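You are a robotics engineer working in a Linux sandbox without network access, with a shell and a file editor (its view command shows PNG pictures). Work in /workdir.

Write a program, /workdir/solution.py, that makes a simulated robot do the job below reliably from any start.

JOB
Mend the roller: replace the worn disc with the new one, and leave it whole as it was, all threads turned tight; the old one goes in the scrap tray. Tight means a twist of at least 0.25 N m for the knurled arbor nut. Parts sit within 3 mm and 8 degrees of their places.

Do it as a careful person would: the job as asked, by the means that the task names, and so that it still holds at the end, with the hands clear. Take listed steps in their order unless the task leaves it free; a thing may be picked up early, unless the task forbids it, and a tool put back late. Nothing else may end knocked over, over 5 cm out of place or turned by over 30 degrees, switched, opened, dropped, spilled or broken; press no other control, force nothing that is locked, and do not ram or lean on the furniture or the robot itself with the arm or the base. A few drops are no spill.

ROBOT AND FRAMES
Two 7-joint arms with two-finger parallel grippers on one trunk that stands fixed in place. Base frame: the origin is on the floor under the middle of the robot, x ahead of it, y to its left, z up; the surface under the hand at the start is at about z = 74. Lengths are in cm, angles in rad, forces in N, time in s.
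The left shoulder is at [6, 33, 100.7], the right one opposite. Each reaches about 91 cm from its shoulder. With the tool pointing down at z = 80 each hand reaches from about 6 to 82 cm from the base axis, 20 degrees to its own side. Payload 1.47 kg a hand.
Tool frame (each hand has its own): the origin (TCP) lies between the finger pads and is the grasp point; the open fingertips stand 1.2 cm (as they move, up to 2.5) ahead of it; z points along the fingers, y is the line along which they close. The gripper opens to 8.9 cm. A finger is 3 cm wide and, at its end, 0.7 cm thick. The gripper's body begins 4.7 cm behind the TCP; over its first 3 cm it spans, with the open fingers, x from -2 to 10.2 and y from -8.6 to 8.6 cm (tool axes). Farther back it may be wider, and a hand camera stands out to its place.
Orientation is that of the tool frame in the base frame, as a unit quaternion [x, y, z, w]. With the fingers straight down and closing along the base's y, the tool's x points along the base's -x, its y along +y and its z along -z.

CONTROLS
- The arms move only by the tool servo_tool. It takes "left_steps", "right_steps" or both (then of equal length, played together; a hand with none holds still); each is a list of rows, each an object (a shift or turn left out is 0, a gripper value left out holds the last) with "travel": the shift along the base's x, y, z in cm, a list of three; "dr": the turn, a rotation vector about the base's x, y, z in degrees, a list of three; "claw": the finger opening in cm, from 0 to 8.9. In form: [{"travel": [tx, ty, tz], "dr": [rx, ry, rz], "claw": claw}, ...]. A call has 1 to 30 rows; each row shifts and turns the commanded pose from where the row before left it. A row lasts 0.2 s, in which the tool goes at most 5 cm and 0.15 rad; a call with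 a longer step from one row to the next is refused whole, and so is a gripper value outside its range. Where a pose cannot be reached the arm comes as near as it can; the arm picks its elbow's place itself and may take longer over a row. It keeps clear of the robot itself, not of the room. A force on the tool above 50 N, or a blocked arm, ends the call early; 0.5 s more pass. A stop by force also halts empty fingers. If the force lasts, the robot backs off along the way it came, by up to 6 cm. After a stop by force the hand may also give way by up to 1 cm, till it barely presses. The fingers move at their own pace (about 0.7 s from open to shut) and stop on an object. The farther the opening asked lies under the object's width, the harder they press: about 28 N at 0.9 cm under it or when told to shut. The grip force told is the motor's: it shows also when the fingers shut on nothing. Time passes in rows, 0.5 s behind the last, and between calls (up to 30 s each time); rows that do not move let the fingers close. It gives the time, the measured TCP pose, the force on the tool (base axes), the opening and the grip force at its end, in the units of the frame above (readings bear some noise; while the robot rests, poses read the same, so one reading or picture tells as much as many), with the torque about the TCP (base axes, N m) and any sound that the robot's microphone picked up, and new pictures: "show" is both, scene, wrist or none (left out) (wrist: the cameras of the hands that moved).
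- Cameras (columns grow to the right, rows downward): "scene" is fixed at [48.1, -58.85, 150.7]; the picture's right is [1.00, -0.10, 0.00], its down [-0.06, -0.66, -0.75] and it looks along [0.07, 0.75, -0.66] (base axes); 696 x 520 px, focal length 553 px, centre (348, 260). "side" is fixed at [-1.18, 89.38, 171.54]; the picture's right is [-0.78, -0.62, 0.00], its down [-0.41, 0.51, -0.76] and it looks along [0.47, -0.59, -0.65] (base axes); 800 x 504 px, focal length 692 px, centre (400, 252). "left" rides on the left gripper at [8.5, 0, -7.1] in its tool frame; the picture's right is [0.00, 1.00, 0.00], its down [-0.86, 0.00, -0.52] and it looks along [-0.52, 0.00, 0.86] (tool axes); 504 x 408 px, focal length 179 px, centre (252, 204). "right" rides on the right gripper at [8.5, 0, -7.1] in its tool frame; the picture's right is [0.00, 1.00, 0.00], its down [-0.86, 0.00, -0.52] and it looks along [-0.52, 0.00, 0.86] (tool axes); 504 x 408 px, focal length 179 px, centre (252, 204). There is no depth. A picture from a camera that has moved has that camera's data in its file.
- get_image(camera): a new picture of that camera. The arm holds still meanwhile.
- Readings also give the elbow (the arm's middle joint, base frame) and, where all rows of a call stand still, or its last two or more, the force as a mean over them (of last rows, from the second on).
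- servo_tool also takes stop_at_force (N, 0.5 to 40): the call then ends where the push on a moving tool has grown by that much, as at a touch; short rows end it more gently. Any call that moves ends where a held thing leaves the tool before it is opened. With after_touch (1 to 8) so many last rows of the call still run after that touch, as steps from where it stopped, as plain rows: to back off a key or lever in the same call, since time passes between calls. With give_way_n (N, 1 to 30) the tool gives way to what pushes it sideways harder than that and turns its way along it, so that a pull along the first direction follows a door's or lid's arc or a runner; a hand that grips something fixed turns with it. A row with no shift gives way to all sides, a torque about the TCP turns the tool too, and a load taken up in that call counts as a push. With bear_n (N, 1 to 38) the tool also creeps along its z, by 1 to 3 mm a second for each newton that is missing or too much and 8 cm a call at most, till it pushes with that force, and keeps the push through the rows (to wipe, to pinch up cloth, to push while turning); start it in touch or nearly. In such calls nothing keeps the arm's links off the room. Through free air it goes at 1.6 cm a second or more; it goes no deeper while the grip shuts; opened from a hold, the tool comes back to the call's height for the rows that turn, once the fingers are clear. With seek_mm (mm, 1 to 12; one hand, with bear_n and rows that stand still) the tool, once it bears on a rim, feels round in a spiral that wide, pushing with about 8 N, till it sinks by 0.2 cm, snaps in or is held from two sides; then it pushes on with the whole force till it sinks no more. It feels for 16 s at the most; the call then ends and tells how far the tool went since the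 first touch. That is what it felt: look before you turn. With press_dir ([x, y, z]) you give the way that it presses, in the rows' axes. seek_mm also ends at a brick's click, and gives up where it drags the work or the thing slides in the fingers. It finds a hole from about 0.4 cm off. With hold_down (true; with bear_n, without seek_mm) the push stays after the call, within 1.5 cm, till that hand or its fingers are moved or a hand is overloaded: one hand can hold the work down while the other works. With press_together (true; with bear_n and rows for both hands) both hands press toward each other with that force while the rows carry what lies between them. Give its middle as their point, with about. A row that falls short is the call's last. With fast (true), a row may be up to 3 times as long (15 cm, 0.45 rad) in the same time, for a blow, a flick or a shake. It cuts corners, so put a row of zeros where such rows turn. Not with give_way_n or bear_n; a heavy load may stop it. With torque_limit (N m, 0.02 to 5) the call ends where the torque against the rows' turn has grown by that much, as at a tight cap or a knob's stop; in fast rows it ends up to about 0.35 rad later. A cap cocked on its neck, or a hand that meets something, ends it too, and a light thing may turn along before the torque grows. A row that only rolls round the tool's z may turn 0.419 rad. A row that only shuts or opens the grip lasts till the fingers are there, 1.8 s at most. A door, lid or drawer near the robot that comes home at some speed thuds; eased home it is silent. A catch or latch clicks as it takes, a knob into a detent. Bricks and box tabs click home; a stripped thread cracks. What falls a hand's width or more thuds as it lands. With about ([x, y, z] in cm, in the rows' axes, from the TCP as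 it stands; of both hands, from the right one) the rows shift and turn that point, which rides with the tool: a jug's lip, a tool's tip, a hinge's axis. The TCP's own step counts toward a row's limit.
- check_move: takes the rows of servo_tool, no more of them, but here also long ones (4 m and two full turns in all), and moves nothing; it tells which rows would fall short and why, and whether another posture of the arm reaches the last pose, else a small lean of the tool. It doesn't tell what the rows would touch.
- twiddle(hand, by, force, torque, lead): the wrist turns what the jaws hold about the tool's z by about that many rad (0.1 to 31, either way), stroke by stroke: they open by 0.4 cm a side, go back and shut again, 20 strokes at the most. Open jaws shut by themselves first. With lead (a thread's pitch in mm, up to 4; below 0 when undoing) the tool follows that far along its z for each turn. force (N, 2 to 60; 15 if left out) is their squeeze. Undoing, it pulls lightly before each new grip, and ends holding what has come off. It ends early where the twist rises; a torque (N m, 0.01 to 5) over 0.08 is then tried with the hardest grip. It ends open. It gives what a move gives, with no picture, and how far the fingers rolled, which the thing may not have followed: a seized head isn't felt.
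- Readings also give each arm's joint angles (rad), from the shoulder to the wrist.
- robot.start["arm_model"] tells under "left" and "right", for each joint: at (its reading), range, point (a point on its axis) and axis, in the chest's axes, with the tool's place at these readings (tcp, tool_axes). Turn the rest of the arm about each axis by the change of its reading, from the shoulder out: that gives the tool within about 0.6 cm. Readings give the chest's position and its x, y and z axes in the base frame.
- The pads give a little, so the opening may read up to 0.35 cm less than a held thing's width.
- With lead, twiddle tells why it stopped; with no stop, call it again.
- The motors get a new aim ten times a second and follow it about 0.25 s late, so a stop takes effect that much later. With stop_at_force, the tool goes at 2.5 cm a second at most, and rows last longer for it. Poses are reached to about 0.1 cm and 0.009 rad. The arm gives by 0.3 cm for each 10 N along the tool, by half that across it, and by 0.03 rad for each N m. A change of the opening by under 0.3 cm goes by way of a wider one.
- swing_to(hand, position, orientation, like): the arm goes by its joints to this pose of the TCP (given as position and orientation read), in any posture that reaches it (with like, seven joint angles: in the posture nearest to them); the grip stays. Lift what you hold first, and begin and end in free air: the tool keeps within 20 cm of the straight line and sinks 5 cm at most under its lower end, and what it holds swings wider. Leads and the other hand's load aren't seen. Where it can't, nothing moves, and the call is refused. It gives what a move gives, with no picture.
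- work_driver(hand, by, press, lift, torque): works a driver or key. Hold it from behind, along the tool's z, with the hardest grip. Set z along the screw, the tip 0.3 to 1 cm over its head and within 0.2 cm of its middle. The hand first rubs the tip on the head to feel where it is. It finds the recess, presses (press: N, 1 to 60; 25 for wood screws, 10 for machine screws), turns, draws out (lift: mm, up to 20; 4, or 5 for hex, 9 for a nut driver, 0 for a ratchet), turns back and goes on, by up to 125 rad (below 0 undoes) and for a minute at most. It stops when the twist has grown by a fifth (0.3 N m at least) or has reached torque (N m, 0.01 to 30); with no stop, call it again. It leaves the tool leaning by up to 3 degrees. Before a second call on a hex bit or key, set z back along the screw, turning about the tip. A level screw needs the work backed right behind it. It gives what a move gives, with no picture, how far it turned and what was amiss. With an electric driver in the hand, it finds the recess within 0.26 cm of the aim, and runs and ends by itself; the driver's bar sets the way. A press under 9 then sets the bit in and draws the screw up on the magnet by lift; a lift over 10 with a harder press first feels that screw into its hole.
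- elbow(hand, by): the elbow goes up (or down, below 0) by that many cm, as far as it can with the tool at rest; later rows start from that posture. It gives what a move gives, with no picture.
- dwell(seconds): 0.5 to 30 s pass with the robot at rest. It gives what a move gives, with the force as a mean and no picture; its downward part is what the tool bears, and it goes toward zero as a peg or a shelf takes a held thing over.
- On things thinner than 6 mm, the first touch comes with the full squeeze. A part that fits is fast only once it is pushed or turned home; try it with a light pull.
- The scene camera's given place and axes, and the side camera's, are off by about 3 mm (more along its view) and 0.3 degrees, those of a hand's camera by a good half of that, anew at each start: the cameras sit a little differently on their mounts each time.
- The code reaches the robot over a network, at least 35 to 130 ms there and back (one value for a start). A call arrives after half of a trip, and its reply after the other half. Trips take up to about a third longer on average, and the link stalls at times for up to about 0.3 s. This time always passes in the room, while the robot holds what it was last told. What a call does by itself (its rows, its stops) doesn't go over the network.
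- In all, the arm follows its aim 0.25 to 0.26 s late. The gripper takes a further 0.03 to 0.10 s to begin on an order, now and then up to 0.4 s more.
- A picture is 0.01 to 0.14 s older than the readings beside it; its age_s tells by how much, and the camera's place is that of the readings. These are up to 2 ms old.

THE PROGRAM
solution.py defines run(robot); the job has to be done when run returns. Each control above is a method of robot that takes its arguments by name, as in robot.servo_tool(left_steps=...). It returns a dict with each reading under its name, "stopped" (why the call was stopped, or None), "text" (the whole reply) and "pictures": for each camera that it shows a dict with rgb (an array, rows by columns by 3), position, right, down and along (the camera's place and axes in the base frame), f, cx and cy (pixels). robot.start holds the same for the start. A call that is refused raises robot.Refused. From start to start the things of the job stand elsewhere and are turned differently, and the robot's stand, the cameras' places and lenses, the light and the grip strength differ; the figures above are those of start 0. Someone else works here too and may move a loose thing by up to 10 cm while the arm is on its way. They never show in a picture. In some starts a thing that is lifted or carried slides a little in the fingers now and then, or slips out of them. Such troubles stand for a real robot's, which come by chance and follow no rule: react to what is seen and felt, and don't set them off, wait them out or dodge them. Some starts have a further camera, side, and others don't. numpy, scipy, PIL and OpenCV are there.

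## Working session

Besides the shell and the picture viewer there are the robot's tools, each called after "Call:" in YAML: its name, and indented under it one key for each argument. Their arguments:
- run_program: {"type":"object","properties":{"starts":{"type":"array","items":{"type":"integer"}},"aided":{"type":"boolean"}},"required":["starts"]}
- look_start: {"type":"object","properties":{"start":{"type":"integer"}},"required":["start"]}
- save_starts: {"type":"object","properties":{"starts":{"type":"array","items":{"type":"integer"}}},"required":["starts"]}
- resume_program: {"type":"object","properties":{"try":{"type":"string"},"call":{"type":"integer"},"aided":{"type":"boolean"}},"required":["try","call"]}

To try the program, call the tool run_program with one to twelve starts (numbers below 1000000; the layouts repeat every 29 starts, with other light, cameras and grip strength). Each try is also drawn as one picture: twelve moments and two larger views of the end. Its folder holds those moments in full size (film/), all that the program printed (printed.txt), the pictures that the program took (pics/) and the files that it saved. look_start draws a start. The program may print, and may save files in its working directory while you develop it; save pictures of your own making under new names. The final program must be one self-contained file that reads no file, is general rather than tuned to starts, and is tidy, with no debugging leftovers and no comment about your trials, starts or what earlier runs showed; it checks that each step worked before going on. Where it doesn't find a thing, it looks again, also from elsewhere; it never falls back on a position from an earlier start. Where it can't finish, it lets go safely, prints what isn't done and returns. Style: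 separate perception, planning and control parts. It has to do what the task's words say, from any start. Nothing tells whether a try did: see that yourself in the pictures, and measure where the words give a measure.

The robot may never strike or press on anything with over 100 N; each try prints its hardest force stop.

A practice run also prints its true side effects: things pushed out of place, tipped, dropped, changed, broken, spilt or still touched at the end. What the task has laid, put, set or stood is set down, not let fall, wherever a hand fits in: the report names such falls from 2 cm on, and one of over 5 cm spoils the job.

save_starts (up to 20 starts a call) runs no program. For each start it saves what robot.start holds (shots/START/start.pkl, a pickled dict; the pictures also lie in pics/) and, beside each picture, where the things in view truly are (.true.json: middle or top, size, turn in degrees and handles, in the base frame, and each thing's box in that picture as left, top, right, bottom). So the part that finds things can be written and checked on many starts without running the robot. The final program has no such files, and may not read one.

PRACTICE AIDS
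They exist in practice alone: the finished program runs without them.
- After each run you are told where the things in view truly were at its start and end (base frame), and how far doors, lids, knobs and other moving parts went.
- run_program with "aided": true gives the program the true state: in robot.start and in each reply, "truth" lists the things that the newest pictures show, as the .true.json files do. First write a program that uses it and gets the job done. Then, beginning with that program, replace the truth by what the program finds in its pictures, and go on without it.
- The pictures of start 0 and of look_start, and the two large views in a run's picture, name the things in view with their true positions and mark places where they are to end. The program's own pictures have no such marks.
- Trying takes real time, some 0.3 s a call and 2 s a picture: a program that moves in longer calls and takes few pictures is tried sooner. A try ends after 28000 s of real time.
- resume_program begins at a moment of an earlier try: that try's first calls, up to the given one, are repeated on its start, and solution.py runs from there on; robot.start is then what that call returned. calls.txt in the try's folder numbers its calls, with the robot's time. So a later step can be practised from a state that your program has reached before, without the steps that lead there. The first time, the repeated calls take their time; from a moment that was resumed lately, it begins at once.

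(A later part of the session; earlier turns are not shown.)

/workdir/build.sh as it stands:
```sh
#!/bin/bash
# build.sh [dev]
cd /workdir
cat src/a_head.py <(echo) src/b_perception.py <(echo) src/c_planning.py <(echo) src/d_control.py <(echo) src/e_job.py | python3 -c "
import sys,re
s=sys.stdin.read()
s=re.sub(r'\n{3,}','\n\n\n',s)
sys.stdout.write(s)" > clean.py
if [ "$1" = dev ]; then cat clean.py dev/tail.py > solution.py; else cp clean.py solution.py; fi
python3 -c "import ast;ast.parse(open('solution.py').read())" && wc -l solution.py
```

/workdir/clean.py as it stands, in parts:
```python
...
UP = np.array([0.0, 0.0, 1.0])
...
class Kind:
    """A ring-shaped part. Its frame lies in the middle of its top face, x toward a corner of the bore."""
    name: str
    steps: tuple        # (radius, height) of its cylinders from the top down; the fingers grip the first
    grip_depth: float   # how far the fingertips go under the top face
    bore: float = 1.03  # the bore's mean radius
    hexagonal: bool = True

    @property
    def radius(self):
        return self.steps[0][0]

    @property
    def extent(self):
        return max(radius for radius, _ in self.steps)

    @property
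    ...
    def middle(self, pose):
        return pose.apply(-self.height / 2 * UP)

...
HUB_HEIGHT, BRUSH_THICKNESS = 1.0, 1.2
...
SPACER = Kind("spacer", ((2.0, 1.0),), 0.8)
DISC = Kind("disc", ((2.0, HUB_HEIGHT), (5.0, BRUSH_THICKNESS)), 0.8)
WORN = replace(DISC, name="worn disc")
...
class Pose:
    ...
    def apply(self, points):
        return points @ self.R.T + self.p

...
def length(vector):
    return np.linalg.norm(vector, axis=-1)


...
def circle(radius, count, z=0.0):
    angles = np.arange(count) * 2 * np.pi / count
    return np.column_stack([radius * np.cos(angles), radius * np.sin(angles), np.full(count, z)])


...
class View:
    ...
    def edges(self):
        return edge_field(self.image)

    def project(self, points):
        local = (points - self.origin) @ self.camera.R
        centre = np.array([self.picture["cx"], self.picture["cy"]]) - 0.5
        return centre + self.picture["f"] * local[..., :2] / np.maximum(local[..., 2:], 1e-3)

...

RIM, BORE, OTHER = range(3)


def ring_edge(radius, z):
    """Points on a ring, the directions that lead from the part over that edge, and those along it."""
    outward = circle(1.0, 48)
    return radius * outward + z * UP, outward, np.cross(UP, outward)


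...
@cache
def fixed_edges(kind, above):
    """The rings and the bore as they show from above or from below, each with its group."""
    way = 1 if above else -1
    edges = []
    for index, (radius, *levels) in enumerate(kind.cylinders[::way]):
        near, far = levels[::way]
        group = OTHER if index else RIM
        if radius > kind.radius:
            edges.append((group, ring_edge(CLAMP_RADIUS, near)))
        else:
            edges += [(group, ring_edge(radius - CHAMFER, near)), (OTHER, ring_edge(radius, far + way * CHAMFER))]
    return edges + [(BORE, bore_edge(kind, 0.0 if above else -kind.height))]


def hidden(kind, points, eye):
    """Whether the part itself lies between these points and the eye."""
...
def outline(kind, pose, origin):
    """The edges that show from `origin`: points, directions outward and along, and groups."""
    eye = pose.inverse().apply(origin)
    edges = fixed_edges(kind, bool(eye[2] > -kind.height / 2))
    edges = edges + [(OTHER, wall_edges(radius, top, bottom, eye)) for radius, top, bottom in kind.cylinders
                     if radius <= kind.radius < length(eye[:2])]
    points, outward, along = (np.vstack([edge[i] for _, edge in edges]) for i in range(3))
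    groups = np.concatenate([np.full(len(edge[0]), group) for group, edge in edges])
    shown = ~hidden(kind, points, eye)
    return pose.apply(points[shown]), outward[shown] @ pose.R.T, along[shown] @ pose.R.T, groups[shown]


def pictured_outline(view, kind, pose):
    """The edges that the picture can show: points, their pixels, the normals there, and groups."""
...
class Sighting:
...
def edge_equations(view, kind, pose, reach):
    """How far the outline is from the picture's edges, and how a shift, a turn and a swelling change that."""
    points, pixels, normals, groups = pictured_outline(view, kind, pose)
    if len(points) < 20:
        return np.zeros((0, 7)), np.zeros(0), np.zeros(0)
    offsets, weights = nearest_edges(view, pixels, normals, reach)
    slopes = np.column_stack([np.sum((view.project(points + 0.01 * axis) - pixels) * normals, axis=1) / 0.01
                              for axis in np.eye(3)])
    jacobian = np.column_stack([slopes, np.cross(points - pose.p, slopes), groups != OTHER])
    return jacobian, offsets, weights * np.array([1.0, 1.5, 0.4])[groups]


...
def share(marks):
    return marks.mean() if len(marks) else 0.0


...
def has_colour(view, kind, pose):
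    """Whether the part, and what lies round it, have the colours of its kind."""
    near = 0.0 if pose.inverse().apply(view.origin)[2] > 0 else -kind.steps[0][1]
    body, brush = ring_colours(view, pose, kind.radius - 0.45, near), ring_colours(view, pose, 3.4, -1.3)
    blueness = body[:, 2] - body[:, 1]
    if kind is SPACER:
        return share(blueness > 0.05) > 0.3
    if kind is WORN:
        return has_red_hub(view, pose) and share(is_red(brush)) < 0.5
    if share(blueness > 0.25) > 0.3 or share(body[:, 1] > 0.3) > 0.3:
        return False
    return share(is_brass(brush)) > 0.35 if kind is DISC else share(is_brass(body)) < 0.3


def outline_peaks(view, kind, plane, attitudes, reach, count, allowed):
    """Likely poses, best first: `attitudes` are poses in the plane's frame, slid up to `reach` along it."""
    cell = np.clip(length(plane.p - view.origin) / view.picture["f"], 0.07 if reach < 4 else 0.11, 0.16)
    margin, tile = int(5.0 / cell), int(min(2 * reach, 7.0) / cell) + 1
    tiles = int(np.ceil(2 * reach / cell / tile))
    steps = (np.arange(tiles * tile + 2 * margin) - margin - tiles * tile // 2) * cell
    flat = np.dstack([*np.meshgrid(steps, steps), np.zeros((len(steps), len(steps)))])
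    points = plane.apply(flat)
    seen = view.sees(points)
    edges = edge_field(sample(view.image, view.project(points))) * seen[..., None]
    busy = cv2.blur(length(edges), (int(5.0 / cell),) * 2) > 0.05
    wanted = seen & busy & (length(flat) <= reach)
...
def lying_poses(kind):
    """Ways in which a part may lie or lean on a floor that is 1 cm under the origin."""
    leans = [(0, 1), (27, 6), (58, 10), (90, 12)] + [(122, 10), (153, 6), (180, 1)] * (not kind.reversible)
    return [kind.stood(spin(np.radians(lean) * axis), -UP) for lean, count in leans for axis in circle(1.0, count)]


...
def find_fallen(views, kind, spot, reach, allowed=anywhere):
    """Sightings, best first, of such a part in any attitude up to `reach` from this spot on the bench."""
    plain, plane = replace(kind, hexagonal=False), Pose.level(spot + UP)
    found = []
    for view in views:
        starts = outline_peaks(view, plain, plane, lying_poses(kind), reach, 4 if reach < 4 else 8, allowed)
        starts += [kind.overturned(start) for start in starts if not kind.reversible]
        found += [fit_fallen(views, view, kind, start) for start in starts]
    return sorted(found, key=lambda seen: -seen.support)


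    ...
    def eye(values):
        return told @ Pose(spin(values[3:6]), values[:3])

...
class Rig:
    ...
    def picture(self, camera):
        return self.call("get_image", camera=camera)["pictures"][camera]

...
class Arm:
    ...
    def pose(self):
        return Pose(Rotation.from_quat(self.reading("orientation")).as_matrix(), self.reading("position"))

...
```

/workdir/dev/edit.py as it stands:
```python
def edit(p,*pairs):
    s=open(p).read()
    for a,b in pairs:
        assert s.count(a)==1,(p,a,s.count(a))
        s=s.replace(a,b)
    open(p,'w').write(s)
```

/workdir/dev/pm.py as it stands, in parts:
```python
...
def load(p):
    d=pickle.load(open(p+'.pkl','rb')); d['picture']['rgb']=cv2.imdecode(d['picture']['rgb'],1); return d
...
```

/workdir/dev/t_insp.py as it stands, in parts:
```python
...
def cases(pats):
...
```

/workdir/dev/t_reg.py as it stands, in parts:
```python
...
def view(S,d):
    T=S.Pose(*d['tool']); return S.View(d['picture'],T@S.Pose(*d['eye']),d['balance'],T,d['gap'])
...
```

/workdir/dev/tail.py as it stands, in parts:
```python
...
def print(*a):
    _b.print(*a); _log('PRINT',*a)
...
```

```bash
cd /workdir && cp -r src old/src4 && cat > dev/t_disc.py <<'E'
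"""rerun find_fallen on logged close inspections of discs: t_disc.py module"""
import sys,pickle,time,importlib,numpy as np
sys.path[:0]=['.','dev']
from pm import load
from t_reg import view
from t_insp import cases
from multiprocessing import Pool
S=importlib.import_module(sys.argv[1])
K={k.name:k for k in (S.DISC,S.WORN)}
def work(c):
    S.cv2.setNumThreads(1)
    name,xy,ps=c; ds=[load(p) for p in ps]; vs=[view(S,d) for d in ds]; k=K[name]
    T=[t for d in ds for t in (d['truth'] or []) if t['name']==name]
    arb=[t['centre'][:2] for d in ds for t in (d['truth'] or []) if t['name']=='disc' and abs(t['centre'][2]-79.3)<0.15 and t['tilt']<1]
    T=[t for t in T if not(t['tilt']<3 and t['centre'][2]>78.5)]
    t=min(T,key=lambda t:S.length(np.array(t['centre'][:2])-xy)) if T else None
    allowed=(lambda q:S.length(q-np.array(arb[0]))>5.0) if arb else S.anywhere
    t0=time.time(); f=S.find_fallen(vs,k,np.append(xy,73.95),3.0,allowed)
    good=lambda s:t and S.length(k.middle(s.pose)-t['centre'])<0.6 and abs(np.degrees(s.pose.tilt)-t['tilt'])<10
    r=max([s for s in f if good(s)],key=lambda s:s.support,default=None); w=max([s for s in f if not good(s)],key=lambda s:s.support,default=None)
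    return dict(id=ps[0][5:],name=name,tilt=t and t['tilt'],d=t and S.length(np.array(t['centre'][:2])-xy),right=r and r.support,err=r and (S.length(k.middle(r.pose)-t['centre']),np.degrees(r.pose.tilt)-t['tilt']),wrong=w and w.support,wp=w and (k.middle(w.pose).round(1).tolist(),round(np.degrees(w.pose.tilt))),true=t and t['centre'],t=time.time()-t0)
if __name__=='__main__':
    cs=[c for c in cases(['019','020','021','022','023']) if c[0] in K]
    seen={}; keep=[]
    for c in cs:
        key=(c[2][0].split('/')[1],c[0],tuple(np.round(c[1]/2.5)))
        seen[key]=seen.get(key,0)+1
        if seen[key]<=1: keep.append(c)
    with Pool(2) as p: r=p.map(work,keep,2)
    pickle.dump(r,open('dev/disc_%s.pkl'%sys.argv[1],'wb'))
    f=lambda v:'  -  ' if v is None else '%5.2f'%v
    for x in sorted(r,key=lambda x:(x['d'] is None or x['d']>3.2,x['tilt'] or 0)):
        print('%-22s %-9s tilt %4s d %s right %s %s wrong %s %s true %s %.0fs'%(x['id'],x['name'],x['tilt'],f(x['d']),f(x['right']),x['err'] and np.round(x['err'],1),f(x['wrong']),x['wp'],x['true'],x['t']))
E
./build.sh >/dev/null; export OMP_NUM_THREADS=1 OPENBLAS_NUM_THREADS=1; time python3 dev/t_disc.py clean > dev/disc0.txt; cat dev/disc0.txt | cut -c1-150
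```

```text
019_start11/p152       disc      tilt    0 d  0.24 right  3.67 [0.5 4.4] wrong  1.49 ([55.4, 32.2, 73.6], 174) true [55.6, 32.2, 75.1] 4s
020_start17/p088       disc      tilt    0 d  0.17 right  3.57 [0.1 1. ] wrong  1.04 ([40.0, 7.6, 74.9], 180) true [40.0, 7.6, 75.1] 3s
020_start17/p138       worn disc tilt    0 d  0.14 right  4.60 [0.2 0.9] wrong  1.29 ([62.1, 2.0, 75.4], 167) true [61.9, 2.1, 75.5] 4s
020_start17/p256       disc      tilt    0 d  0.15 right  3.18 [0.  1.2] wrong  0.99 ([58.5, 36.0, 74.5], 179) true [58.5, 36.0, 75.1] 4s
020_start2/p190        disc      tilt    0 d  0.47 right  3.19 [0.5 1.9] wrong  4.20 ([63.7, 31.7, 74.5], 3) true [63.8, 31.6, 75.1] 3s
020_start2/p221        disc      tilt    0 d  0.25 right  3.90 [0.6 2. ] wrong  2.21 ([66.5, 27.8, 75.6], 13) true [66.5, 28.1, 75.1] 3s
020_start4/p086        disc      tilt    0 d  0.15 right  3.09 [0.1 2. ] wrong  0.73 ([37.9, 13.5, 75.1], 179) true [37.9, 13.5, 75.1] 3s
020_start4/p137        worn disc tilt    0 d  0.28 right  4.39 [0.2 0.1] wrong  1.11 ([48.1, -0.7, 75.7], 159) true [48.4, -0.5, 75.5] 3s
020_start4/p195        disc      tilt    0 d  0.13 right  4.95 [0.  1.7] wrong  1.88 ([48.1, 38.8, 75.0], 178) true [48.1, 38.8, 75.1] 3s
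020_start4/p228        disc      tilt    0 d  0.31 right  3.11 [0.  1.2] wrong  1.64 ([57.8, 46.2, 75.5], 163) true [57.4, 46.5, 75.1] 3s
020_start5/p212        disc      tilt    0 d  2.66 right  2.90 [0.2 0.9] wrong  1.96 ([59.9, 29.0, 74.1], 165) true [60.1, 28.9, 75.1] 4s
020_start5/p451        disc      tilt    0 d  2.66 right  2.69 [0.2 1. ] wrong  1.82 ([60.0, 29.1, 74.0], 169) true [60.1, 28.9, 75.1] 4s
020_start5/p508        disc      tilt    0 d  2.52 right  2.55 [0.4 1.7] wrong  1.12 ([59.7, 28.9, 74.1], 171) true [60.1, 28.9, 75.1] 4s
020_start5/p555        disc      tilt    0 d  2.84 right  2.69 [0.4 0.9] wrong  1.05 ([60.3, 29.2, 77.5], 155) true [60.1, 28.9, 75.1] 3s
020_start5/p602        disc      tilt    0 d  2.50 right  2.61 [0.2 3. ] wrong  1.01 ([60.1, 28.8, 74.3], 177) true [60.1, 28.9, 75.1] 3s
022_start76/p218       disc      tilt    0 d  0.11 right  5.08 [0.1 0.5] wrong  3.12 ([40.3, 1.7, 75.7], 8) true [40.0, 1.6, 75.1] 3s
022_start78/p260       disc      tilt    0 d  0.43 right  4.68 [0.4 0.8] wrong  1.72 ([55.0, 22.7, 74.1], 177) true [55.1, 22.5, 75.1] 4s
023_start14/p395       disc      tilt    0 d  0.72 right  3.17 [0.1 0.7] wrong  0.96 ([48.2, -4.3, 74.5], 176) true [48.3, -4.3, 75.1] 3s
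023_start16/p192       disc      tilt    0 d  2.82 right  4.27 [0.2 0.9] wrong  1.05 ([55.9, -7.5, 74.1], 155) true [56.6, -7.6, 75.1] 3s
023_start17/p096       disc      tilt    0 d  0.04 right  3.57 [0.1 0.8] wrong  1.62 ([37.7, 8.2, 76.4], 155) true [37.4, 8.7, 75.1] 2s
023_start17/p153       worn disc tilt    0 d  0.08 right  4.57 [0.2 0.8] wrong  1.48 ([62.1, 2.7, 74.8], 169) true [62.0, 2.7, 75.5] 3s
023_start17/p305       disc      tilt    0 d  0.02 right  3.45 [0.1 1.9] wrong  1.05 ([54.8, 47.7, 74.7], 177) true [54.8, 47.7, 75.1] 3s
023_start3/p243        disc      tilt    0 d  0.25 right  3.05 [0.1 0.8] wrong  0.80 ([41.3, -8.3, 74.9], 178) true [41.3, -8.3, 75.1] 3s
023_start3/p373        disc      tilt    0 d  0.16 right  3.21 [0.1 2.2] wrong  0.74 ([39.4, -21.9, 74.8], 179) true [39.4, -21.9, 75.1] 3s
023_start4/p098        disc      tilt    0 d  2.34 right  2.91 [0.1 1.5] wrong  1.87 ([47.4, 41.8, 75.1], 179) true [47.4, 41.9, 75.1] 3s
023_start4/p166        disc      tilt    0 d  2.55 right  2.98 [0.1 0.5] wrong  1.35 ([47.6, 42.1, 75.3], 15) true [47.4, 41.9, 75.1] 3s
023_start4/p360        disc      tilt    0 d  2.40 right  3.25 [0.1 1. ] wrong  0.80 ([47.7, 41.1, 78.0], 143) true [47.4, 41.9, 75.1] 3s
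023_start4/p461        disc      tilt    0 d  2.72 right  3.00 [0.1 1.9] wrong  0.67 ([47.3, 41.9, 75.0], 179) true [47.4, 41.9, 75.1] 4s
023_start4/p937        disc      tilt    0 d  2.16 right  3.24 [0.1 0.6] wrong  0.96 ([48.0, 42.6, 78.0], 145) true [47.4, 41.9, 75.1] 4s
023_start4/p1119       disc      tilt    0 d  3.10 right  3.06 [0.1 0.6] wrong  1.15 ([47.6, 42.3, 75.7], 20) true [47.4, 41.9, 75.1] 4s
023_start5/p201        disc      tilt    0 d  0.08 right  2.89 [0.3 0.8] wrong  0.81 ([38.6, 22.1, 74.4], 179) true [38.7, 22.1, 75.1] 4s
023_start5/p255        disc      tilt    0 d  2.57 right  3.06 [0.3 0.8] wrong  1.53 ([50.4, 1.0, 74.8], 23) true [50.1, 1.0, 75.1] 4s
023_start5/p379        disc      tilt    0 d  2.90 right  3.08 [0.2 1.6] wrong  0.92 ([50.2, 0.9, 74.1], 163) true [50.1, 1.0, 75.1] 4s
023_start7/p158        disc      tilt    0 d  0.26 right  3.08 [0.1 1.9] wrong  0.77 ([52.3, -5.8, 74.7], 178) true [52.2, -5.8, 75.1] 4s
023_start14/p430       disc      tilt    6 d  0.21 right  2.93 [0.  1.4] wrong  0.99 ([48.3, -5.3, 75.2], 158) true [48.3, -4.9, 75.6] 3s
023_start14/p536       disc      tilt    7 d  0.14 right  3.25 [0.1 2.2] wrong  0.88 ([45.2, -15.6, 75.7], 155) true [45.6, -15.8, 75.7] 3s
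023_start17/p249       disc      tilt    8 d  0.11 right  3.12 [0.1 2.7] wrong  1.11 ([59.7, 31.7, 75.3], 168) true [59.8, 31.7, 75.8] 3s
020_start17/p227       disc      tilt    9 d  0.22 right  3.21 [0.1 1.3] wrong  2.16 ([60.1, 30.7, 75.4], 21) true [59.6, 31.0, 75.8] 4s
023_start7/p216        worn disc tilt    9 d  0.13 right  4.12 [ 0.2 -0. ] wrong  1.35 ([47.1, 0.8, 74.9], 160) true [46.9, 0.8, 75.8] 4s
023_start5/p235        disc      tilt   72 d  2.98 right   -   None wrong  0.02 ([54.3, 12.2, 82.0], 84) true [54.2, 14.4, 78.9] 4s
023_start5/p266        disc      tilt   72 d  2.22 right   -   None wrong -0.10 ([56.3, 14.5, 79.8], 95) true [54.2, 14.4, 78.9] 4s
023_start16/p208       disc      tilt   73 d  0.22 right  0.24 [ 0.1 -3.4] wrong  0.07 ([67.2, 15.0, 79.7], 86) true [67.1, 15.1, 78.9] 3s
023_start16/p266       disc      tilt   73 d  2.99 right   -   None wrong -0.21 ([68.0, 14.5, 79.6], 92) true [67.1, 15.1, 78.9] 3s
023_start16/p284       disc      tilt   73 d  2.32 right  0.21 [ 0.3 -2.4] wrong -0.14 ([64.4, 13.8, 78.2], 121) true [67.1, 15.1, 78.9] 3s
023_start4/p114        disc      tilt  114 d  0.19 right  0.46 [0.1 2.3] wrong  0.24 ([45.9, 19.0, 79.0], 121) true [46.0, 19.1, 78.4] 3s
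023_start4/p138        disc      tilt  114 d  2.86 right   -   None wrong -0.14 ([45.2, 18.9, 80.7], 100) true [46.0, 19.1, 78.4] 3s
023_start4/p788        disc      tilt  114 d  0.61 right  0.08 [ 0.5 -3.1] wrong -0.26 ([45.4, 20.9, 79.2], 93) true [46.0, 19.1, 78.4] 4s
023_start4/p1096       disc      tilt  114 d  2.41 right  0.50 [ 0.2 -0.1] wrong -0.34 ([44.8, 18.9, 77.3], 151) true [46.0, 19.1, 78.4] 4s
020_start0/p157        worn disc tilt  180 d  0.10 right  2.94 [ 0.2 -0.3] wrong  1.21 ([57.0, 1.0, 74.6], 1) true [57.1, 0.9, 75.1] 5s
020_start0/p188        worn disc tilt  180 d  0.20 right  2.89 [ 0.1 -1.1] wrong  1.43 ([58.7, 0.9, 74.6], 1) true [58.8, 0.9, 75.1] 4s
020_start0/p442        worn disc tilt  180 d  0.16 right  2.81 [ 0.1 -0.4] wrong  1.20 ([61.5, 0.8, 74.6], 3) true [61.6, 0.8, 75.1] 4s
020_start16/p188       disc      tilt  180 d  0.33 right  1.29 [ 0.6 -0.4] wrong  1.05 ([62.6, 23.8, 74.4], 164) true [63.0, 23.9, 75.1] 4s
020_start16/p216       disc      tilt  180 d  0.38 right  1.46 [ 0.6 -0.6] wrong  0.88 ([64.1, 22.8, 74.4], 180) true [64.1, 22.6, 75.1] 4s
020_start16/p281       disc      tilt  180 d  0.52 right  1.38 [ 0.5 -1.2] wrong  0.99 ([65.9, 21.0, 74.5], 180) true [66.0, 20.8, 75.1] 4s
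020_start16/p313       disc      tilt  180 d  0.28 right  1.37 [ 0.5 -0.6] wrong  0.84 ([66.6, 22.3, 74.5], 180) true [66.7, 22.1, 75.1] 4s
020_start16/p396       disc      tilt  180 d  0.25 right  1.30 [ 0.5 -0.7] wrong  0.82 ([67.6, 21.0, 74.5], 180) true [67.7, 20.8, 75.1] 4s
020_start17/p283       disc      tilt  180 d  0.11 right  1.79 [ 0.1 -0.8] wrong  1.30 ([58.0, 39.6, 74.8], 5) true [58.1, 39.5, 75.1] 4s
020_start17/p349       disc      tilt  180 d  0.14 right  1.73 [ 0.1 -0.5] wrong  1.09 ([58.9, 37.7, 74.8], 5) true [59.1, 37.7, 75.1] 4s
020_start2/p158        worn disc tilt  180 d  1.04 right  2.91 [ 0.2 -0.8] wrong  1.67 ([63.8, -10.4, 75.2], 14) true [63.9, -10.1, 75.5] 3s
020_start5/p173        disc      tilt  180 d  0.27 right  1.72 [ 0.3 -0.5] wrong  0.65 ([43.4, 16.2, 74.6], 6) true [43.5, 16.2, 75.1] 4s
020_start5/p199        disc      tilt  180 d  0.05 right  1.82 [ 0.3 -0.4] wrong  0.69 ([45.2, 15.5, 74.2], 1) true [45.2, 15.4, 75.1] 4s
020_start5/p238        disc      tilt  180 d  0.16 right  1.70 [ 0.3 -0.7] wrong  0.73 ([46.7, 14.4, 74.5], 8) true [46.9, 14.5, 75.1] 4s
020_start5/p295        disc      tilt  180 d  0.15 right  1.71 [ 0.3 -0.5] wrong  0.65 ([48.2, 13.7, 74.2], 1) true [48.3, 13.6, 75.1] 4s
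020_start5/p330        disc      tilt  180 d  0.15 right  1.72 [ 0.3 -0.4] wrong  0.90 ([49.2, 12.3, 74.5], 7) true [49.4, 12.4, 75.1] 4s
020_start5/p381        disc      tilt  180 d  1.61 right  1.75 [ 0.3 -0.4] wrong  0.67 ([50.2, 11.0, 74.2], 2) true [50.1, 10.9, 75.1] 4s
020_start5/p418        disc      tilt  180 d  0.74 right  1.78 [ 0.3 -0.3] wrong  0.65 ([50.7, 9.8, 74.2], 1) true [50.7, 9.7, 75.1] 4s
020_start5/p464        disc      tilt  180 d  0.25 right  1.80 [ 0.4 -0.4] wrong  0.63 ([51.1, 11.6, 74.2], 1) true [51.1, 11.6, 75.1] 4s
020_start7/p165        disc      tilt  180 d  0.46 right  1.68 [ 0.1 -0.4] wrong  0.76 ([19.7, 17.2, 73.4], 2) true [19.8, 17.2, 73.9] 4s
023_start0/p171        worn disc tilt  180 d  0.03 right  2.88 [ 0.2 -0.4] wrong  1.43 ([64.2, -0.1, 74.6], 0) true [64.3, -0.1, 75.1] 3s
023_start3/p203        disc      tilt  180 d  0.13 right  1.79 [ 0.1 -0.2] wrong  1.49 ([44.2, -10.2, 74.9], 5) true [44.4, -10.1, 75.1] 3s
020_start5/p264        disc      tilt    0 d  5.10 right   -   None wrong -0.04 ([60.2, 27.0, 77.4], 124) true [60.1, 28.9, 75.1] 4s
020_start5/p349        disc      tilt    0 d  5.31 right   -   None wrong -0.09 ([61.9, 25.7, 77.3], 111) true [60.1, 28.9, 75.1] 4s
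020_start5/p612        disc      tilt    0 d  5.18 right   -   None wrong -0.26 ([58.5, 31.0, 78.5], 91) true [60.1, 28.9, 75.1] 4s
023_start16/p226       disc      tilt    0 d  6.21 right   -   None wrong  0.06 ([57.0, -4.0, 77.4], 95) true [56.6, -7.6, 75.1] 3s
023_start16/p241       disc      tilt    0 d  5.56 right   -   None wrong -0.12 ([59.3, -6.5, 77.8], 94) true [56.6, -7.6, 75.1] 3s
023_start16/p253       disc      tilt    0 d  6.19 right   -   None wrong -0.26 ([54.8, -3.7, 78.7], 85) true [56.6, -7.6, 75.1] 3s
023_start16/p299       disc      tilt    0 d  4.21 right   -   None wrong -0.06 ([55.2, -5.8, 77.1], 131) true [56.6, -7.6, 75.1] 2s
023_start4/p414        disc      tilt    0 d  6.40 right   -   None wrong -0.30 ([47.6, 46.3, 79.2], 89) true [47.4, 41.9, 75.1] 3s
023_start4/p503        disc      tilt    0 d  5.80 right   -   None wrong -0.24 ([45.1, 39.8, 78.2], 120) true [47.4, 41.9, 75.1] 3s
023_start4/p534        disc      tilt    0 d  3.97 right  3.22 [0.1 1.3] wrong  0.66 ([48.7, 43.4, 78.2], 123) true [47.4, 41.9, 75.1] 3s
023_start4/p546        disc      tilt    0 d  5.90 right   -   None wrong  0.62 ([49.6, 39.3, 78.9], 89) true [47.4, 41.9, 75.1] 3s
023_start4/p665        disc      tilt    0 d  9.61 right   -   None wrong -9.00 ([48.9, 32.3, 79.7], 111) true [47.4, 41.9, 75.1] 3s
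023_start4/p707        disc      tilt    0 d  6.92 right   -   None wrong -0.22 ([49.9, 38.3, 77.6], 99) true [47.4, 41.9, 75.1] 3s
023_start4/p719        disc      tilt    0 d 10.50 right   -   None wrong -9.00 ([58.0, 42.1, 79.2], 93) true [47.4, 41.9, 75.1] 3s
023_start4/p986        disc      tilt    0 d  3.88 right  2.96 [0.1 0.8] wrong  1.21 ([47.9, 41.3, 76.4], 144) true [47.4, 41.9, 75.1] 4s
023_start5/p281        disc      tilt    0 d  3.50 right  1.63 [0.5 8.1] wrong  0.35 ([50.1, 1.1, 75.0], 166) true [50.1, 1.0, 75.1] 4s
023_start5/p294        disc      tilt    0 d  5.62 right   -   None wrong -0.19 ([52.9, 3.4, 79.8], 117) true [50.1, 1.0, 75.1] 4s
023_start5/p330        disc      tilt    0 d  6.47 right   -   None wrong -0.17 ([54.6, 0.5, 78.8], 95) true [50.1, 1.0, 75.1] 4s
023_start5/p312        disc      tilt   72 d  3.63 right   -   None wrong -0.04 ([54.9, 15.6, 79.8], 92) true [54.2, 14.4, 78.9] 4s
023_start5/p356        disc      tilt   72 d  7.36 right   -   None wrong -0.38 ([55.0, 18.9, 80.7], 93) true [54.2, 14.4, 78.9] 4s
023_start16/p318       disc      tilt   73 d  4.25 right   -   None wrong -0.13 ([68.7, 14.8, 78.6], 93) true [67.1, 15.1, 78.9] 2s
023_start16/p334       disc      tilt   73 d  4.44 right   -   None wrong -0.30 ([66.2, 13.2, 80.6], 85) true [67.1, 15.1, 78.9] 2s
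023_start4/p255        disc      tilt  114 d  5.93 right   -   None wrong -0.29 ([46.2, 23.6, 79.9], 96) true [46.0, 19.1, 78.4] 4s
023_start4/p281        disc      tilt  114 d  4.40 right   -   None wrong -0.36 ([47.4, 17.9, 77.8], 117) true [46.0, 19.1, 78.4] 4s
023_start4/p443        disc      tilt  114 d  3.80 right   -   None wrong -0.26 ([46.3, 20.3, 79.1], 82) true [46.0, 19.1, 78.4] 4s
023_start4/p613        disc      tilt  114 d  5.65 right   -   None wrong -9.00 ([48.8, 17.6, 77.7], 92) true [46.0, 19.1, 78.4] 3s
023_start4/p730        disc      tilt  114 d  9.51 right   -   None wrong -9.00 ([46.3, 26.8, 79.4], 86) true [46.0, 19.1, 78.4] 4s
023_start4/p859        disc      tilt  114 d  6.40 right   -   None wrong -9.00 ([51.7, 17.0, 78.9], 117) true [46.0, 19.1, 78.4] 4s
020_start0/p237        worn disc tilt  180 d  5.21 right   -   None wrong -0.16 ([60.6, -4.4, 78.0], 90) true [58.8, 0.9, 75.1] 4s
020_start0/p248        worn disc tilt  180 d 14.41 right   -   None wrong -0.24 ([66.5, -12.9, 78.1], 100) true [58.8, 0.9, 75.1] 4s
020_start0/p258        worn disc tilt  180 d 10.91 right   -   None wrong -0.31 ([65.7, -7.6, 82.0], 98) true [58.8, 0.9, 75.1] 3s
020_start0/p326        worn disc tilt  180 d  5.79 right   -   None wrong -0.14 ([55.0, -4.4, 81.3], 88) true [60.4, 0.7, 75.1] 4s
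020_start0/p368        worn disc tilt  180 d 11.56 right   -   None wrong -0.30 ([66.0, -7.9, 80.6], 90) true [60.4, 0.7, 75.1] 3s
020_start16/p422       disc      tilt  180 d  3.62 right   -   None wrong -0.02 ([69.0, 18.4, 78.7], 120) true [67.7, 20.8, 75.1] 4s
020_start5/p482        disc      tilt  180 d  5.22 right   -   None wrong -0.18 ([55.0, 11.2, 78.4], 87) true [51.1, 11.6, 75.1] 3s
020_start5/p519        disc      tilt  180 d  5.23 right   -   None wrong -0.18 ([54.9, 11.9, 79.5], 88) true [51.1, 11.6, 75.1] 4s
020_start7/p144        disc      tilt  180 d  3.89 right  1.96 [ 0.1 -0.2] wrong  1.37 ([19.7, 17.2, 73.6], 2) true [19.8, 17.2, 73.9] 4s
020_start7/p242        disc      tilt  180 d  5.02 right  2.09 [ 0.1 -0.3] wrong -0.53 ([19.4, 15.0, 79.5], 97) true [19.2, 18.1, 73.9] 4s
020_start7/p252        disc      tilt  180 d  5.88 right   -   None wrong -0.26 ([23.3, 16.1, 77.9], 95) true [19.2, 18.0, 73.9] 4s
020_start7/p364        disc      tilt  180 d  5.07 right   -   None wrong -0.51 ([22.6, 15.4, 77.0], 93) true [19.3, 18.1, 73.9] 4s
real	3m18.715s
user	6m19.510s
sys	0m2.691s
```

```bash
cd /workdir && cat > dev/ov.py <<'E'
import sys,numpy as np,cv2
sys.path[:0]=['.','dev']
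from pm import load
from t_reg import view
import clean as S
from clean import *
tiles=[]
for d,ns,xy in (('runs/023_start4',(114,119,124),(46,19)),('runs/023_start16',(208,213,218),(67.1,15.1)),('runs/023_start3',(203,206,209),(44.4,-10.1))):
    import glob
    ns=[int(f[-7:-4]) for f in sorted(glob.glob(d+'/p???.pkl')) if int(f[-7:-4])>=ns[0]][:3]
    vs=[view(S,load('%s/p%03d'%(d,n))) for n in ns]
    s=find_fallen(vs,DISC,np.array([*xy,73.95]),3.0)[0]
    for v in vs:
        c=v.project(DISC.middle(s.pose)); r=v.picture['f']*7/length(s.pose.p-v.origin); k=210/r
        im=cv2.warpAffine(np.ascontiguousarray(v.picture['rgb'][:,:,::-1]),np.array([[k,0,-k*(c[0]-r)],[0,k,-k*(c[1]-r)]]),(420,420),flags=cv2.INTER_CUBIC)
        for z,col in ((-1.0,(0,255,0)),(-2.2,(0,0,255))):
            for q in (v.project(s.pose.apply(circle(5.0,48,z)))-(c-r))*k: cv2.circle(im,tuple(int(x) for x in q),1,col,-1)
        for q in (pictured_outline(v,DISC,s.pose)[1]-(c-r))*k: cv2.circle(im,tuple(int(x) for x in q),1,(255,255,0),-1)
        tiles.append(im)
cv2.imwrite('pics/ov.png',np.vstack([np.hstack(tiles[i:i+3]) for i in (0,3,6)]))
E
python3 dev/ov.py
```

```text
(no output)
```

View /workdir/pics/ov.png

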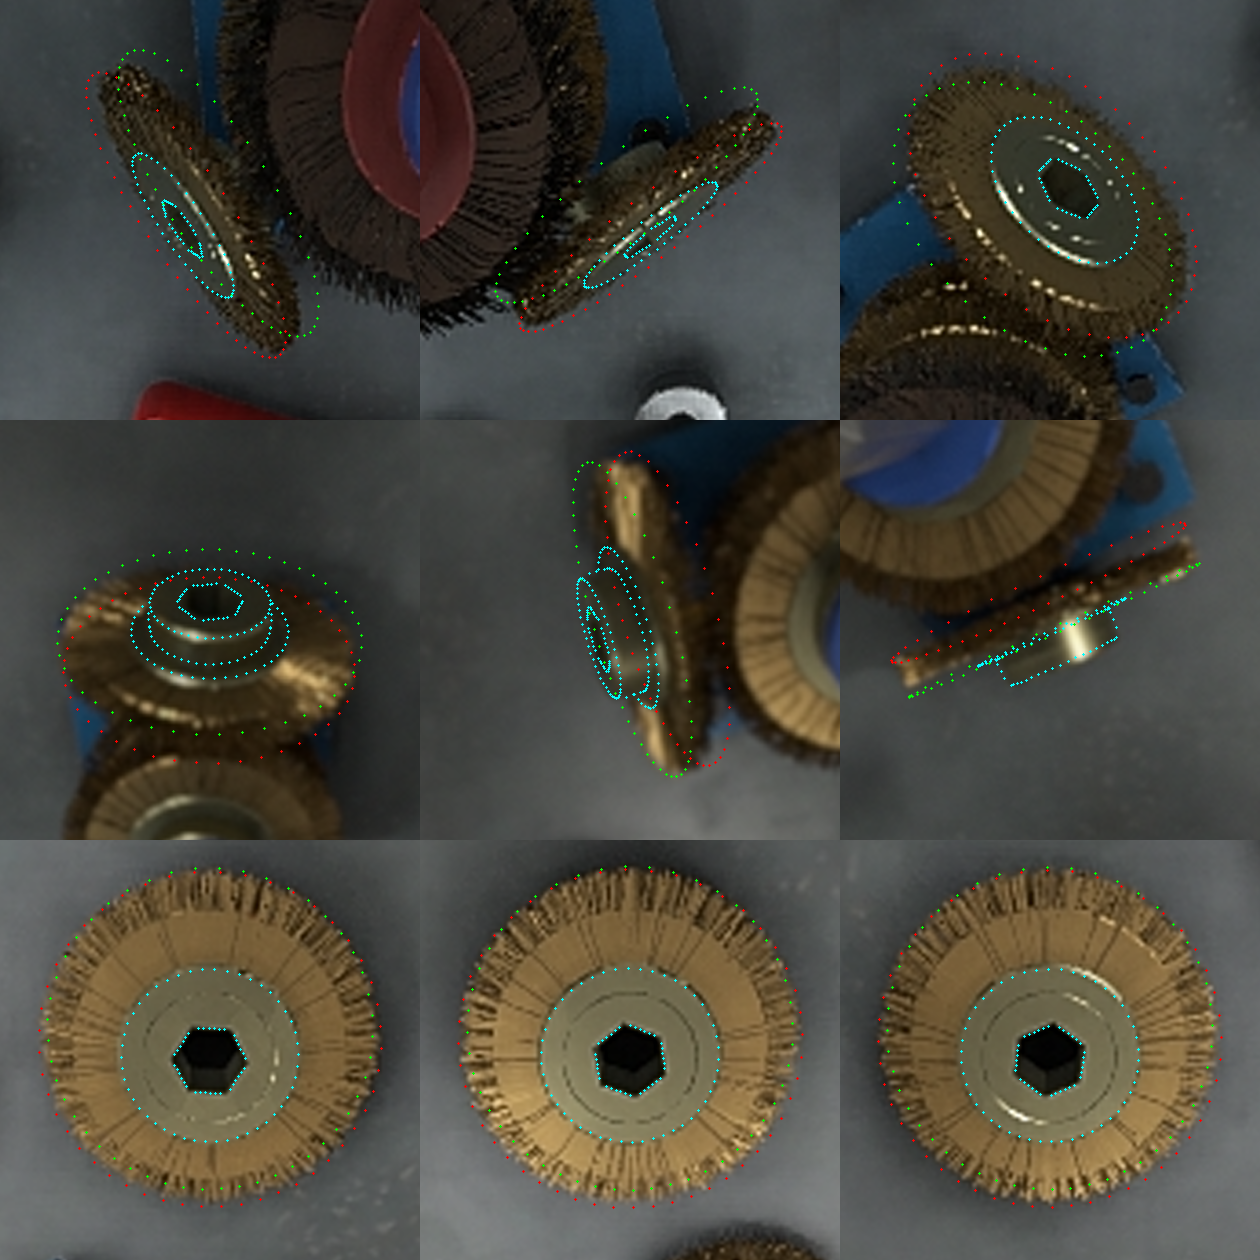

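```bash
cd /workdir && python3 - <<'E'
import sys; sys.path.insert(0,'dev')
from edit import edit
edit('src/a_head.py',("    hexagonal: bool = True\n","    hexagonal: bool = True\n    fringed: bool = False   # whether the blurred tips of the bristles count as its outline\n"))
edit('src/b_perception.py',
("@cache\ndef fixed_edges",'''def fringe_edge(eye):
    """The tips of a disc's bristles, where they stand out against what lies behind."""
    level = -HUB_HEIGHT - BRUSH_THICKNESS / 2
    points, outward, along = ring_edge(DISC.extent - 0.05, level, 72)
    return points - 0.3 * np.sign((outward @ eye) * (eye[2] - level))[:, None] * UP, outward, along


@cache
def fixed_edges'''),
("def ring_edge(radius, z):","def ring_edge(radius, z, count=48):"),
("    outward = circle(1.0, 48)\n    return radius","    outward = circle(1.0, count)\n    return radius"),
("RIM, BORE, OTHER = range(3)","RIM, BORE, OTHER, FRINGE = range(4)"),
("                     if radius <= kind.radius < length(eye[:2])]\n","                     if radius <= kind.radius < length(eye[:2])]\n    if kind.fringed:\n        edges.append((FRINGE, fringe_edge(eye)))\n"),
("    shown = ~hidden(kind, points, eye)","    shown = ~hidden(kind, points, eye) | (groups == FRINGE)"),
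("groups != OTHER])","groups < OTHER])"),
("np.array([1.0, 1.5, 0.4])[groups]","np.array([1.0, 1.5, 0.4, 0.4])[groups]"),
("    if kind is SPACER:\n        return share(blueness","    if kind.name == SPACER.name:\n        return share(blueness"),
("    if kind is WORN:\n        return has_red","    if kind.name == WORN.name:\n        return has_red"),
("> 0.35 if kind is DISC else","> 0.35 if kind.has_brush else"),
("    plain, plane = replace(kind, hexagonal=False), Pose.level(spot + UP)\n","    kind = replace(kind, fringed=kind.has_brush)\n    plain, plane = replace(kind, hexagonal=False), Pose.level(spot + UP)\n"),
("    margin, tile = int(5.0 / cell), int(min(2 * reach, 7.0) / cell) + 1","    margin, tile = int((5.0 + 4.0 * kind.fringed) / cell), int(min(2 * reach, 7.0) / cell) + 1"),
)
E
./build.sh >/dev/null; cp clean.py dev/v1.py; export OMP_NUM_THREADS=1 OPENBLAS_NUM_THREADS=1; time python3 dev/t_disc.py v1 > dev/disc1.txt; cat > dev/cmp.py <<'E'
import sys,pickle,numpy as np
R=[pickle.load(open('dev/disc_%s.pkl'%n,'rb')) for n in sys.argv[1:]]
f=lambda v:'  -  ' if v is None else '%5.2f'%v
for n,r in zip(sys.argv[1:],R):
    for name,sel in (('flat',lambda x:x['tilt']<20),('back',lambda x:x['tilt']>160)):
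        a=[x for x in r if x['d'] is not None and x['d']<3 and sel(x)]
        m=np.array([(x['right'] or -9)-(x['wrong'] or -9) for x in a]); s=np.array([x['right'] or -9 for x in a]); e=np.abs([x['err'] for x in a if x['err']])
        print(n,name,len(a),'support',np.percentile(s,[0,10,50]).round(2),'margin',np.percentile(m,[0,10,50]).round(2),'err',np.percentile(e,[50,90],axis=0).round(2).T.tolist())
    w=[x['wrong'] for x in r if x['right'] is None and x['wrong'] is not None and not 20<x['tilt']<160]; print(n,'junk',len(w),np.percentile(w,[50,90,100]).round(2),'t',np.mean([x['t'] for x in r]).round(1))
for xs in zip(*R):
    if 20<xs[0]['tilt']<160: print(xs[0]['id'],xs[0]['tilt'],f(xs[0]['d']),*['| %s %s w %s %s'%(f(x['right']),x['err'] and np.round(x['err'],1),f(x['wrong']),x['wp']) for x in xs])
E
python3 dev/cmp.py clean v1 | cut -c1-220
```

```text
clean flat 38 support [2.55 2.83 3.18] margin [-1.01  1.04  2.19] err [[0.11, 0.38], [1.08, 2.22]]
clean back 22 support [1.29 1.37 1.74] margin [0.24 0.39 1.01] err [[0.34, 0.51], [0.45, 0.78]]
clean junk 25 [-0.19 -0.03  0.62] t 3.5
v1 flat 38 support [4.08 4.6  5.1 ] margin [0.64 1.56 3.1 ] err [[0.14, 0.32], [1.3, 2.17]]
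v1 back 22 support [1.81 2.09 2.6 ] margin [0.83 1.01 1.84] err [[0.19, 0.43], [0.81, 2.07]]
v1 junk 26 [-0.57 -0.22  2.09] t 4.3
023_start16/p208 73  0.22 |  0.24 [ 0.1 -3.4] w  0.07 ([67.2, 15.0, 79.7], 86) |  0.76 [ 0.1 -0.9] w  0.32 ([67.4, 14.8, 78.5], 83)
023_start16/p266 73  2.99 |   -   None w -0.21 ([68.0, 14.5, 79.6], 92) |   -   None w -0.27 ([66.8, 14.6, 77.4], 91)
023_start16/p284 73  2.32 |  0.21 [ 0.3 -2.4] w -0.14 ([64.4, 13.8, 78.2], 121) |   -   None w -0.36 ([67.8, 14.0, 76.9], 90)
023_start16/p318 73  4.25 |   -   None w -0.13 ([68.7, 14.8, 78.6], 93) |   -   None w -0.52 ([68.8, 15.1, 77.2], 92)
023_start16/p334 73  4.44 |   -   None w -0.30 ([66.2, 13.2, 80.6], 85) |   -   None w -0.52 ([66.4, 13.3, 79.6], 95)
023_start4/p114 114  0.19 |  0.46 [0.1 2.3] w  0.24 ([45.9, 19.0, 79.0], 121) |  0.67 [0.1 1.6] w -0.42 ([45.3, 18.8, 78.4], 63)
023_start4/p138 114  2.86 |   -   None w -0.14 ([45.2, 18.9, 80.7], 100) |  1.33 [ 0.1 -0.5] w -0.49 ([45.4, 18.1, 78.2], 88)
023_start4/p255 114  5.93 |   -   None w -0.29 ([46.2, 23.6, 79.9], 96) |   -   None w -0.84 ([46.0, 23.0, 77.5], 88)
023_start4/p281 114  4.40 |   -   None w -0.36 ([47.4, 17.9, 77.8], 117) |   -   None w -0.89 ([47.6, 18.0, 77.6], 89)
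023_start4/p443 114  3.80 |   -   None w -0.26 ([46.3, 20.3, 79.1], 82) |   -   None w -0.69 ([46.0, 20.1, 78.1], 91)
023_start4/p613 114  5.65 |   -   None w -9.00 ([48.8, 17.6, 77.7], 92) |   -   None w -9.00 ([51.9, 16.4, 78.6], 90)
023_start4/p730 114  9.51 |   -   None w -9.00 ([46.3, 26.8, 79.4], 86) |   -   None w -9.00 ([48.6, 29.2, 79.5], 80)
023_start4/p788 114  0.61 |  0.08 [ 0.5 -3.1] w -0.26 ([45.4, 20.9, 79.2], 93) |  0.24 [ 0.4 -1.4] w -0.70 ([44.4, 19.8, 79.6], 86)
023_start4/p859 114  6.40 |   -   None w -9.00 ([51.7, 17.0, 78.9], 117) |   -   None w -9.00 ([53.0, 18.1, 80.0], 120)
023_start4/p1096 114  2.41 |  0.50 [ 0.2 -0.1] w -0.34 ([44.8, 18.9, 77.3], 151) | -0.07 [0.6 5.3] w -0.38 ([45.9, 18.2, 79.6], 88)
023_start5/p235 72  2.98 |   -   None w  0.02 ([54.3, 12.2, 82.0], 84) |   -   None w -0.28 ([53.9, 13.4, 78.5], 87)
023_start5/p266 72  2.22 |   -   None w -0.10 ([56.3, 14.5, 79.8], 95) |   -   None w -0.20 ([54.9, 16.3, 73.6], 93)
023_start5/p312 72  3.63 |   -   None w -0.04 ([54.9, 15.6, 79.8], 92) |   -   None w -0.36 ([53.4, 17.0, 77.1], 90)
023_start5/p356 72  7.36 |   -   None w -0.38 ([55.0, 18.9, 80.7], 93) |   -   None w -0.57 ([54.5, 17.5, 76.4], 90)
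real	4m0.692s
user	7m45.235s
sys	0m1.486s
```

```bash
cd /workdir && python3 - <<'E'
import pickle
r=pickle.load(open('dev/disc_v1.pkl','rb'))
for x in r:
    if x['right'] is None and x['wrong'] and x['wrong']>-0.2: print(x)
s=open('dev/v1.py').read()
a="    leans = [(0, 1), (27, 6), (58, 10), (90, 12)] + [(122, 10), (153, 6), (180, 1)] * (not kind.reversible)\n"
b=a+"    if kind.has_brush:\n        leans = [(0, 1), (15, 6), (35, 12), (72, 24), (90, 18), (112, 24), (140, 10), (162, 6), (180, 1)]\n"
assert a in s
open('dev/v2.py','w').write(s.replace(a,b))
E
export OMP_NUM_THREADS=1 OPENBLAS_NUM_THREADS=1; time python3 dev/t_disc.py v2 > dev/disc2.txt;python3 dev/cmp.py v1 v2 | cut -c1-220
```

```text
{'id': '023_start4/p534', 'name': 'disc', 'tilt': 0, 'd': np.float64(3.974543999001648), 'right': None, 'err': None, 'wrong': np.float64(2.093275234133595), 'wp': ([47.8, 42.5, 74.7], 20), 'true': [47.4, 41.9, 75.1], 't': 4.913534164428711}
{'id': '023_start4/p546', 'name': 'disc', 'tilt': 0, 'd': np.float64(5.902719712132705), 'right': None, 'err': None, 'wrong': np.float64(-0.1877719621667504), 'wp': ([49.3, 39.8, 78.5], 62), 'true': [47.4, 41.9, 75.1], 't': 3.775017023086548}
{'id': '023_start4/p986', 'name': 'disc', 'tilt': 0, 'd': np.float64(3.883207437158099), 'right': None, 'err': None, 'wrong': np.float64(2.0297314042036856), 'wp': ([47.8, 41.1, 75.7], 161), 'true': [47.4, 41.9, 75.1], 't': 4.943410396575928}
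v1 flat 38 support [4.08 4.6  5.1 ] margin [0.64 1.56 3.1 ] err [[0.14, 0.32], [1.3, 2.17]]
v1 back 22 support [1.81 2.09 2.6 ] margin [0.83 1.01 1.84] err [[0.19, 0.43], [0.81, 2.07]]
v1 junk 26 [-0.57 -0.22  2.09] t 4.3
v2 flat 38 support [-9.    4.51  5.08] margin [-13.17   1.56   3.21] err [[0.14, 0.31], [1.27, 1.95]]
v2 back 22 support [1.81 2.06 2.58] margin [0.95 1.18 1.98] err [[0.19, 0.43], [0.73, 1.22]]
v2 junk 28 [-0.46  0.16  4.17] t 6.0
023_start16/p208 73  0.22 |  0.76 [ 0.1 -0.9] w  0.32 ([67.4, 14.8, 78.5], 83) |  0.77 [0.1 0.8] w  0.32 ([67.4, 14.8, 78.5], 83)
023_start16/p266 73  2.99 |   -   None w -0.27 ([66.8, 14.6, 77.4], 91) |  0.98 [0.1 0.7] w -0.03 ([67.2, 13.6, 77.3], 105)
023_start16/p284 73  2.32 |   -   None w -0.36 ([67.8, 14.0, 76.9], 90) |  0.06 [0.2 0.9] w -0.33 ([67.7, 14.1, 78.3], 106)
023_start16/p318 73  4.25 |   -   None w -0.52 ([68.8, 15.1, 77.2], 92) |   -   None w -0.40 ([67.7, 13.4, 78.9], 111)
023_start16/p334 73  4.44 |   -   None w -0.52 ([66.4, 13.3, 79.6], 95) |   -   None w -0.53 ([65.5, 15.2, 77.3], 107)
023_start4/p114 114  0.19 |  0.67 [0.1 1.6] w -0.42 ([45.3, 18.8, 78.4], 63) |  0.62 [ 0.4 -0.6] w -0.13 ([46.5, 19.2, 78.8], 108)
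023_start4/p138 114  2.86 |  1.33 [ 0.1 -0.5] w -0.49 ([45.4, 18.1, 78.2], 88) |  1.19 [ 0.1 -0.3] w -0.49 ([45.4, 18.1, 78.2], 88)
023_start4/p255 114  5.93 |   -   None w -0.84 ([46.0, 23.0, 77.5], 88) |   -   None w -0.97 ([45.6, 21.7, 77.3], 91)
023_start4/p281 114  4.40 |   -   None w -0.89 ([47.6, 18.0, 77.6], 89) |   -   None w -0.54 ([45.7, 17.7, 76.6], 109)
023_start4/p443 114  3.80 |   -   None w -0.69 ([46.0, 20.1, 78.1], 91) |   -   None w -0.52 ([46.2, 20.5, 79.6], 110)
023_start4/p613 114  5.65 |   -   None w -9.00 ([51.9, 16.4, 78.6], 90) |   -   None w -1.34 ([47.7, 15.3, 78.9], 109)
023_start4/p730 114  9.51 |   -   None w -9.00 ([48.6, 29.2, 79.5], 80) |   -   None w -9.00 ([48.8, 29.2, 81.2], 83)
023_start4/p788 114  0.61 |  0.24 [ 0.4 -1.4] w -0.70 ([44.4, 19.8, 79.6], 86) |  0.25 [ 0.5 -2.2] w -0.27 ([45.2, 18.4, 76.3], 71)
023_start4/p859 114  6.40 |   -   None w -9.00 ([53.0, 18.1, 80.0], 120) |   -   None w -9.00 ([50.7, 16.9, 78.9], 113)
023_start4/p1096 114  2.41 | -0.07 [0.6 5.3] w -0.38 ([45.9, 18.2, 79.6], 88) |  0.74 [ 0.2 -1.1] w  0.03 ([45.8, 19.3, 79.2], 112)
023_start5/p235 72  2.98 |   -   None w -0.28 ([53.9, 13.4, 78.5], 87) |   -   None w  0.20 ([55.2, 14.4, 77.9], 109)
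023_start5/p266 72  2.22 |   -   None w -0.20 ([54.9, 16.3, 73.6], 93) |  0.40 [ 0.4 -0.7] w  0.11 ([54.5, 14.4, 77.4], 70)
023_start5/p312 72  3.63 |   -   None w -0.36 ([53.4, 17.0, 77.1], 90) |   -   None w -0.26 ([56.7, 16.2, 79.0], 107)
023_start5/p356 72  7.36 |   -   None w -0.57 ([54.5, 17.5, 76.4], 90) |   -   None w -0.63 ([53.8, 17.2, 76.5], 92)
real	5m36.207s
user	10m45.670s
sys	0m2.528s
```

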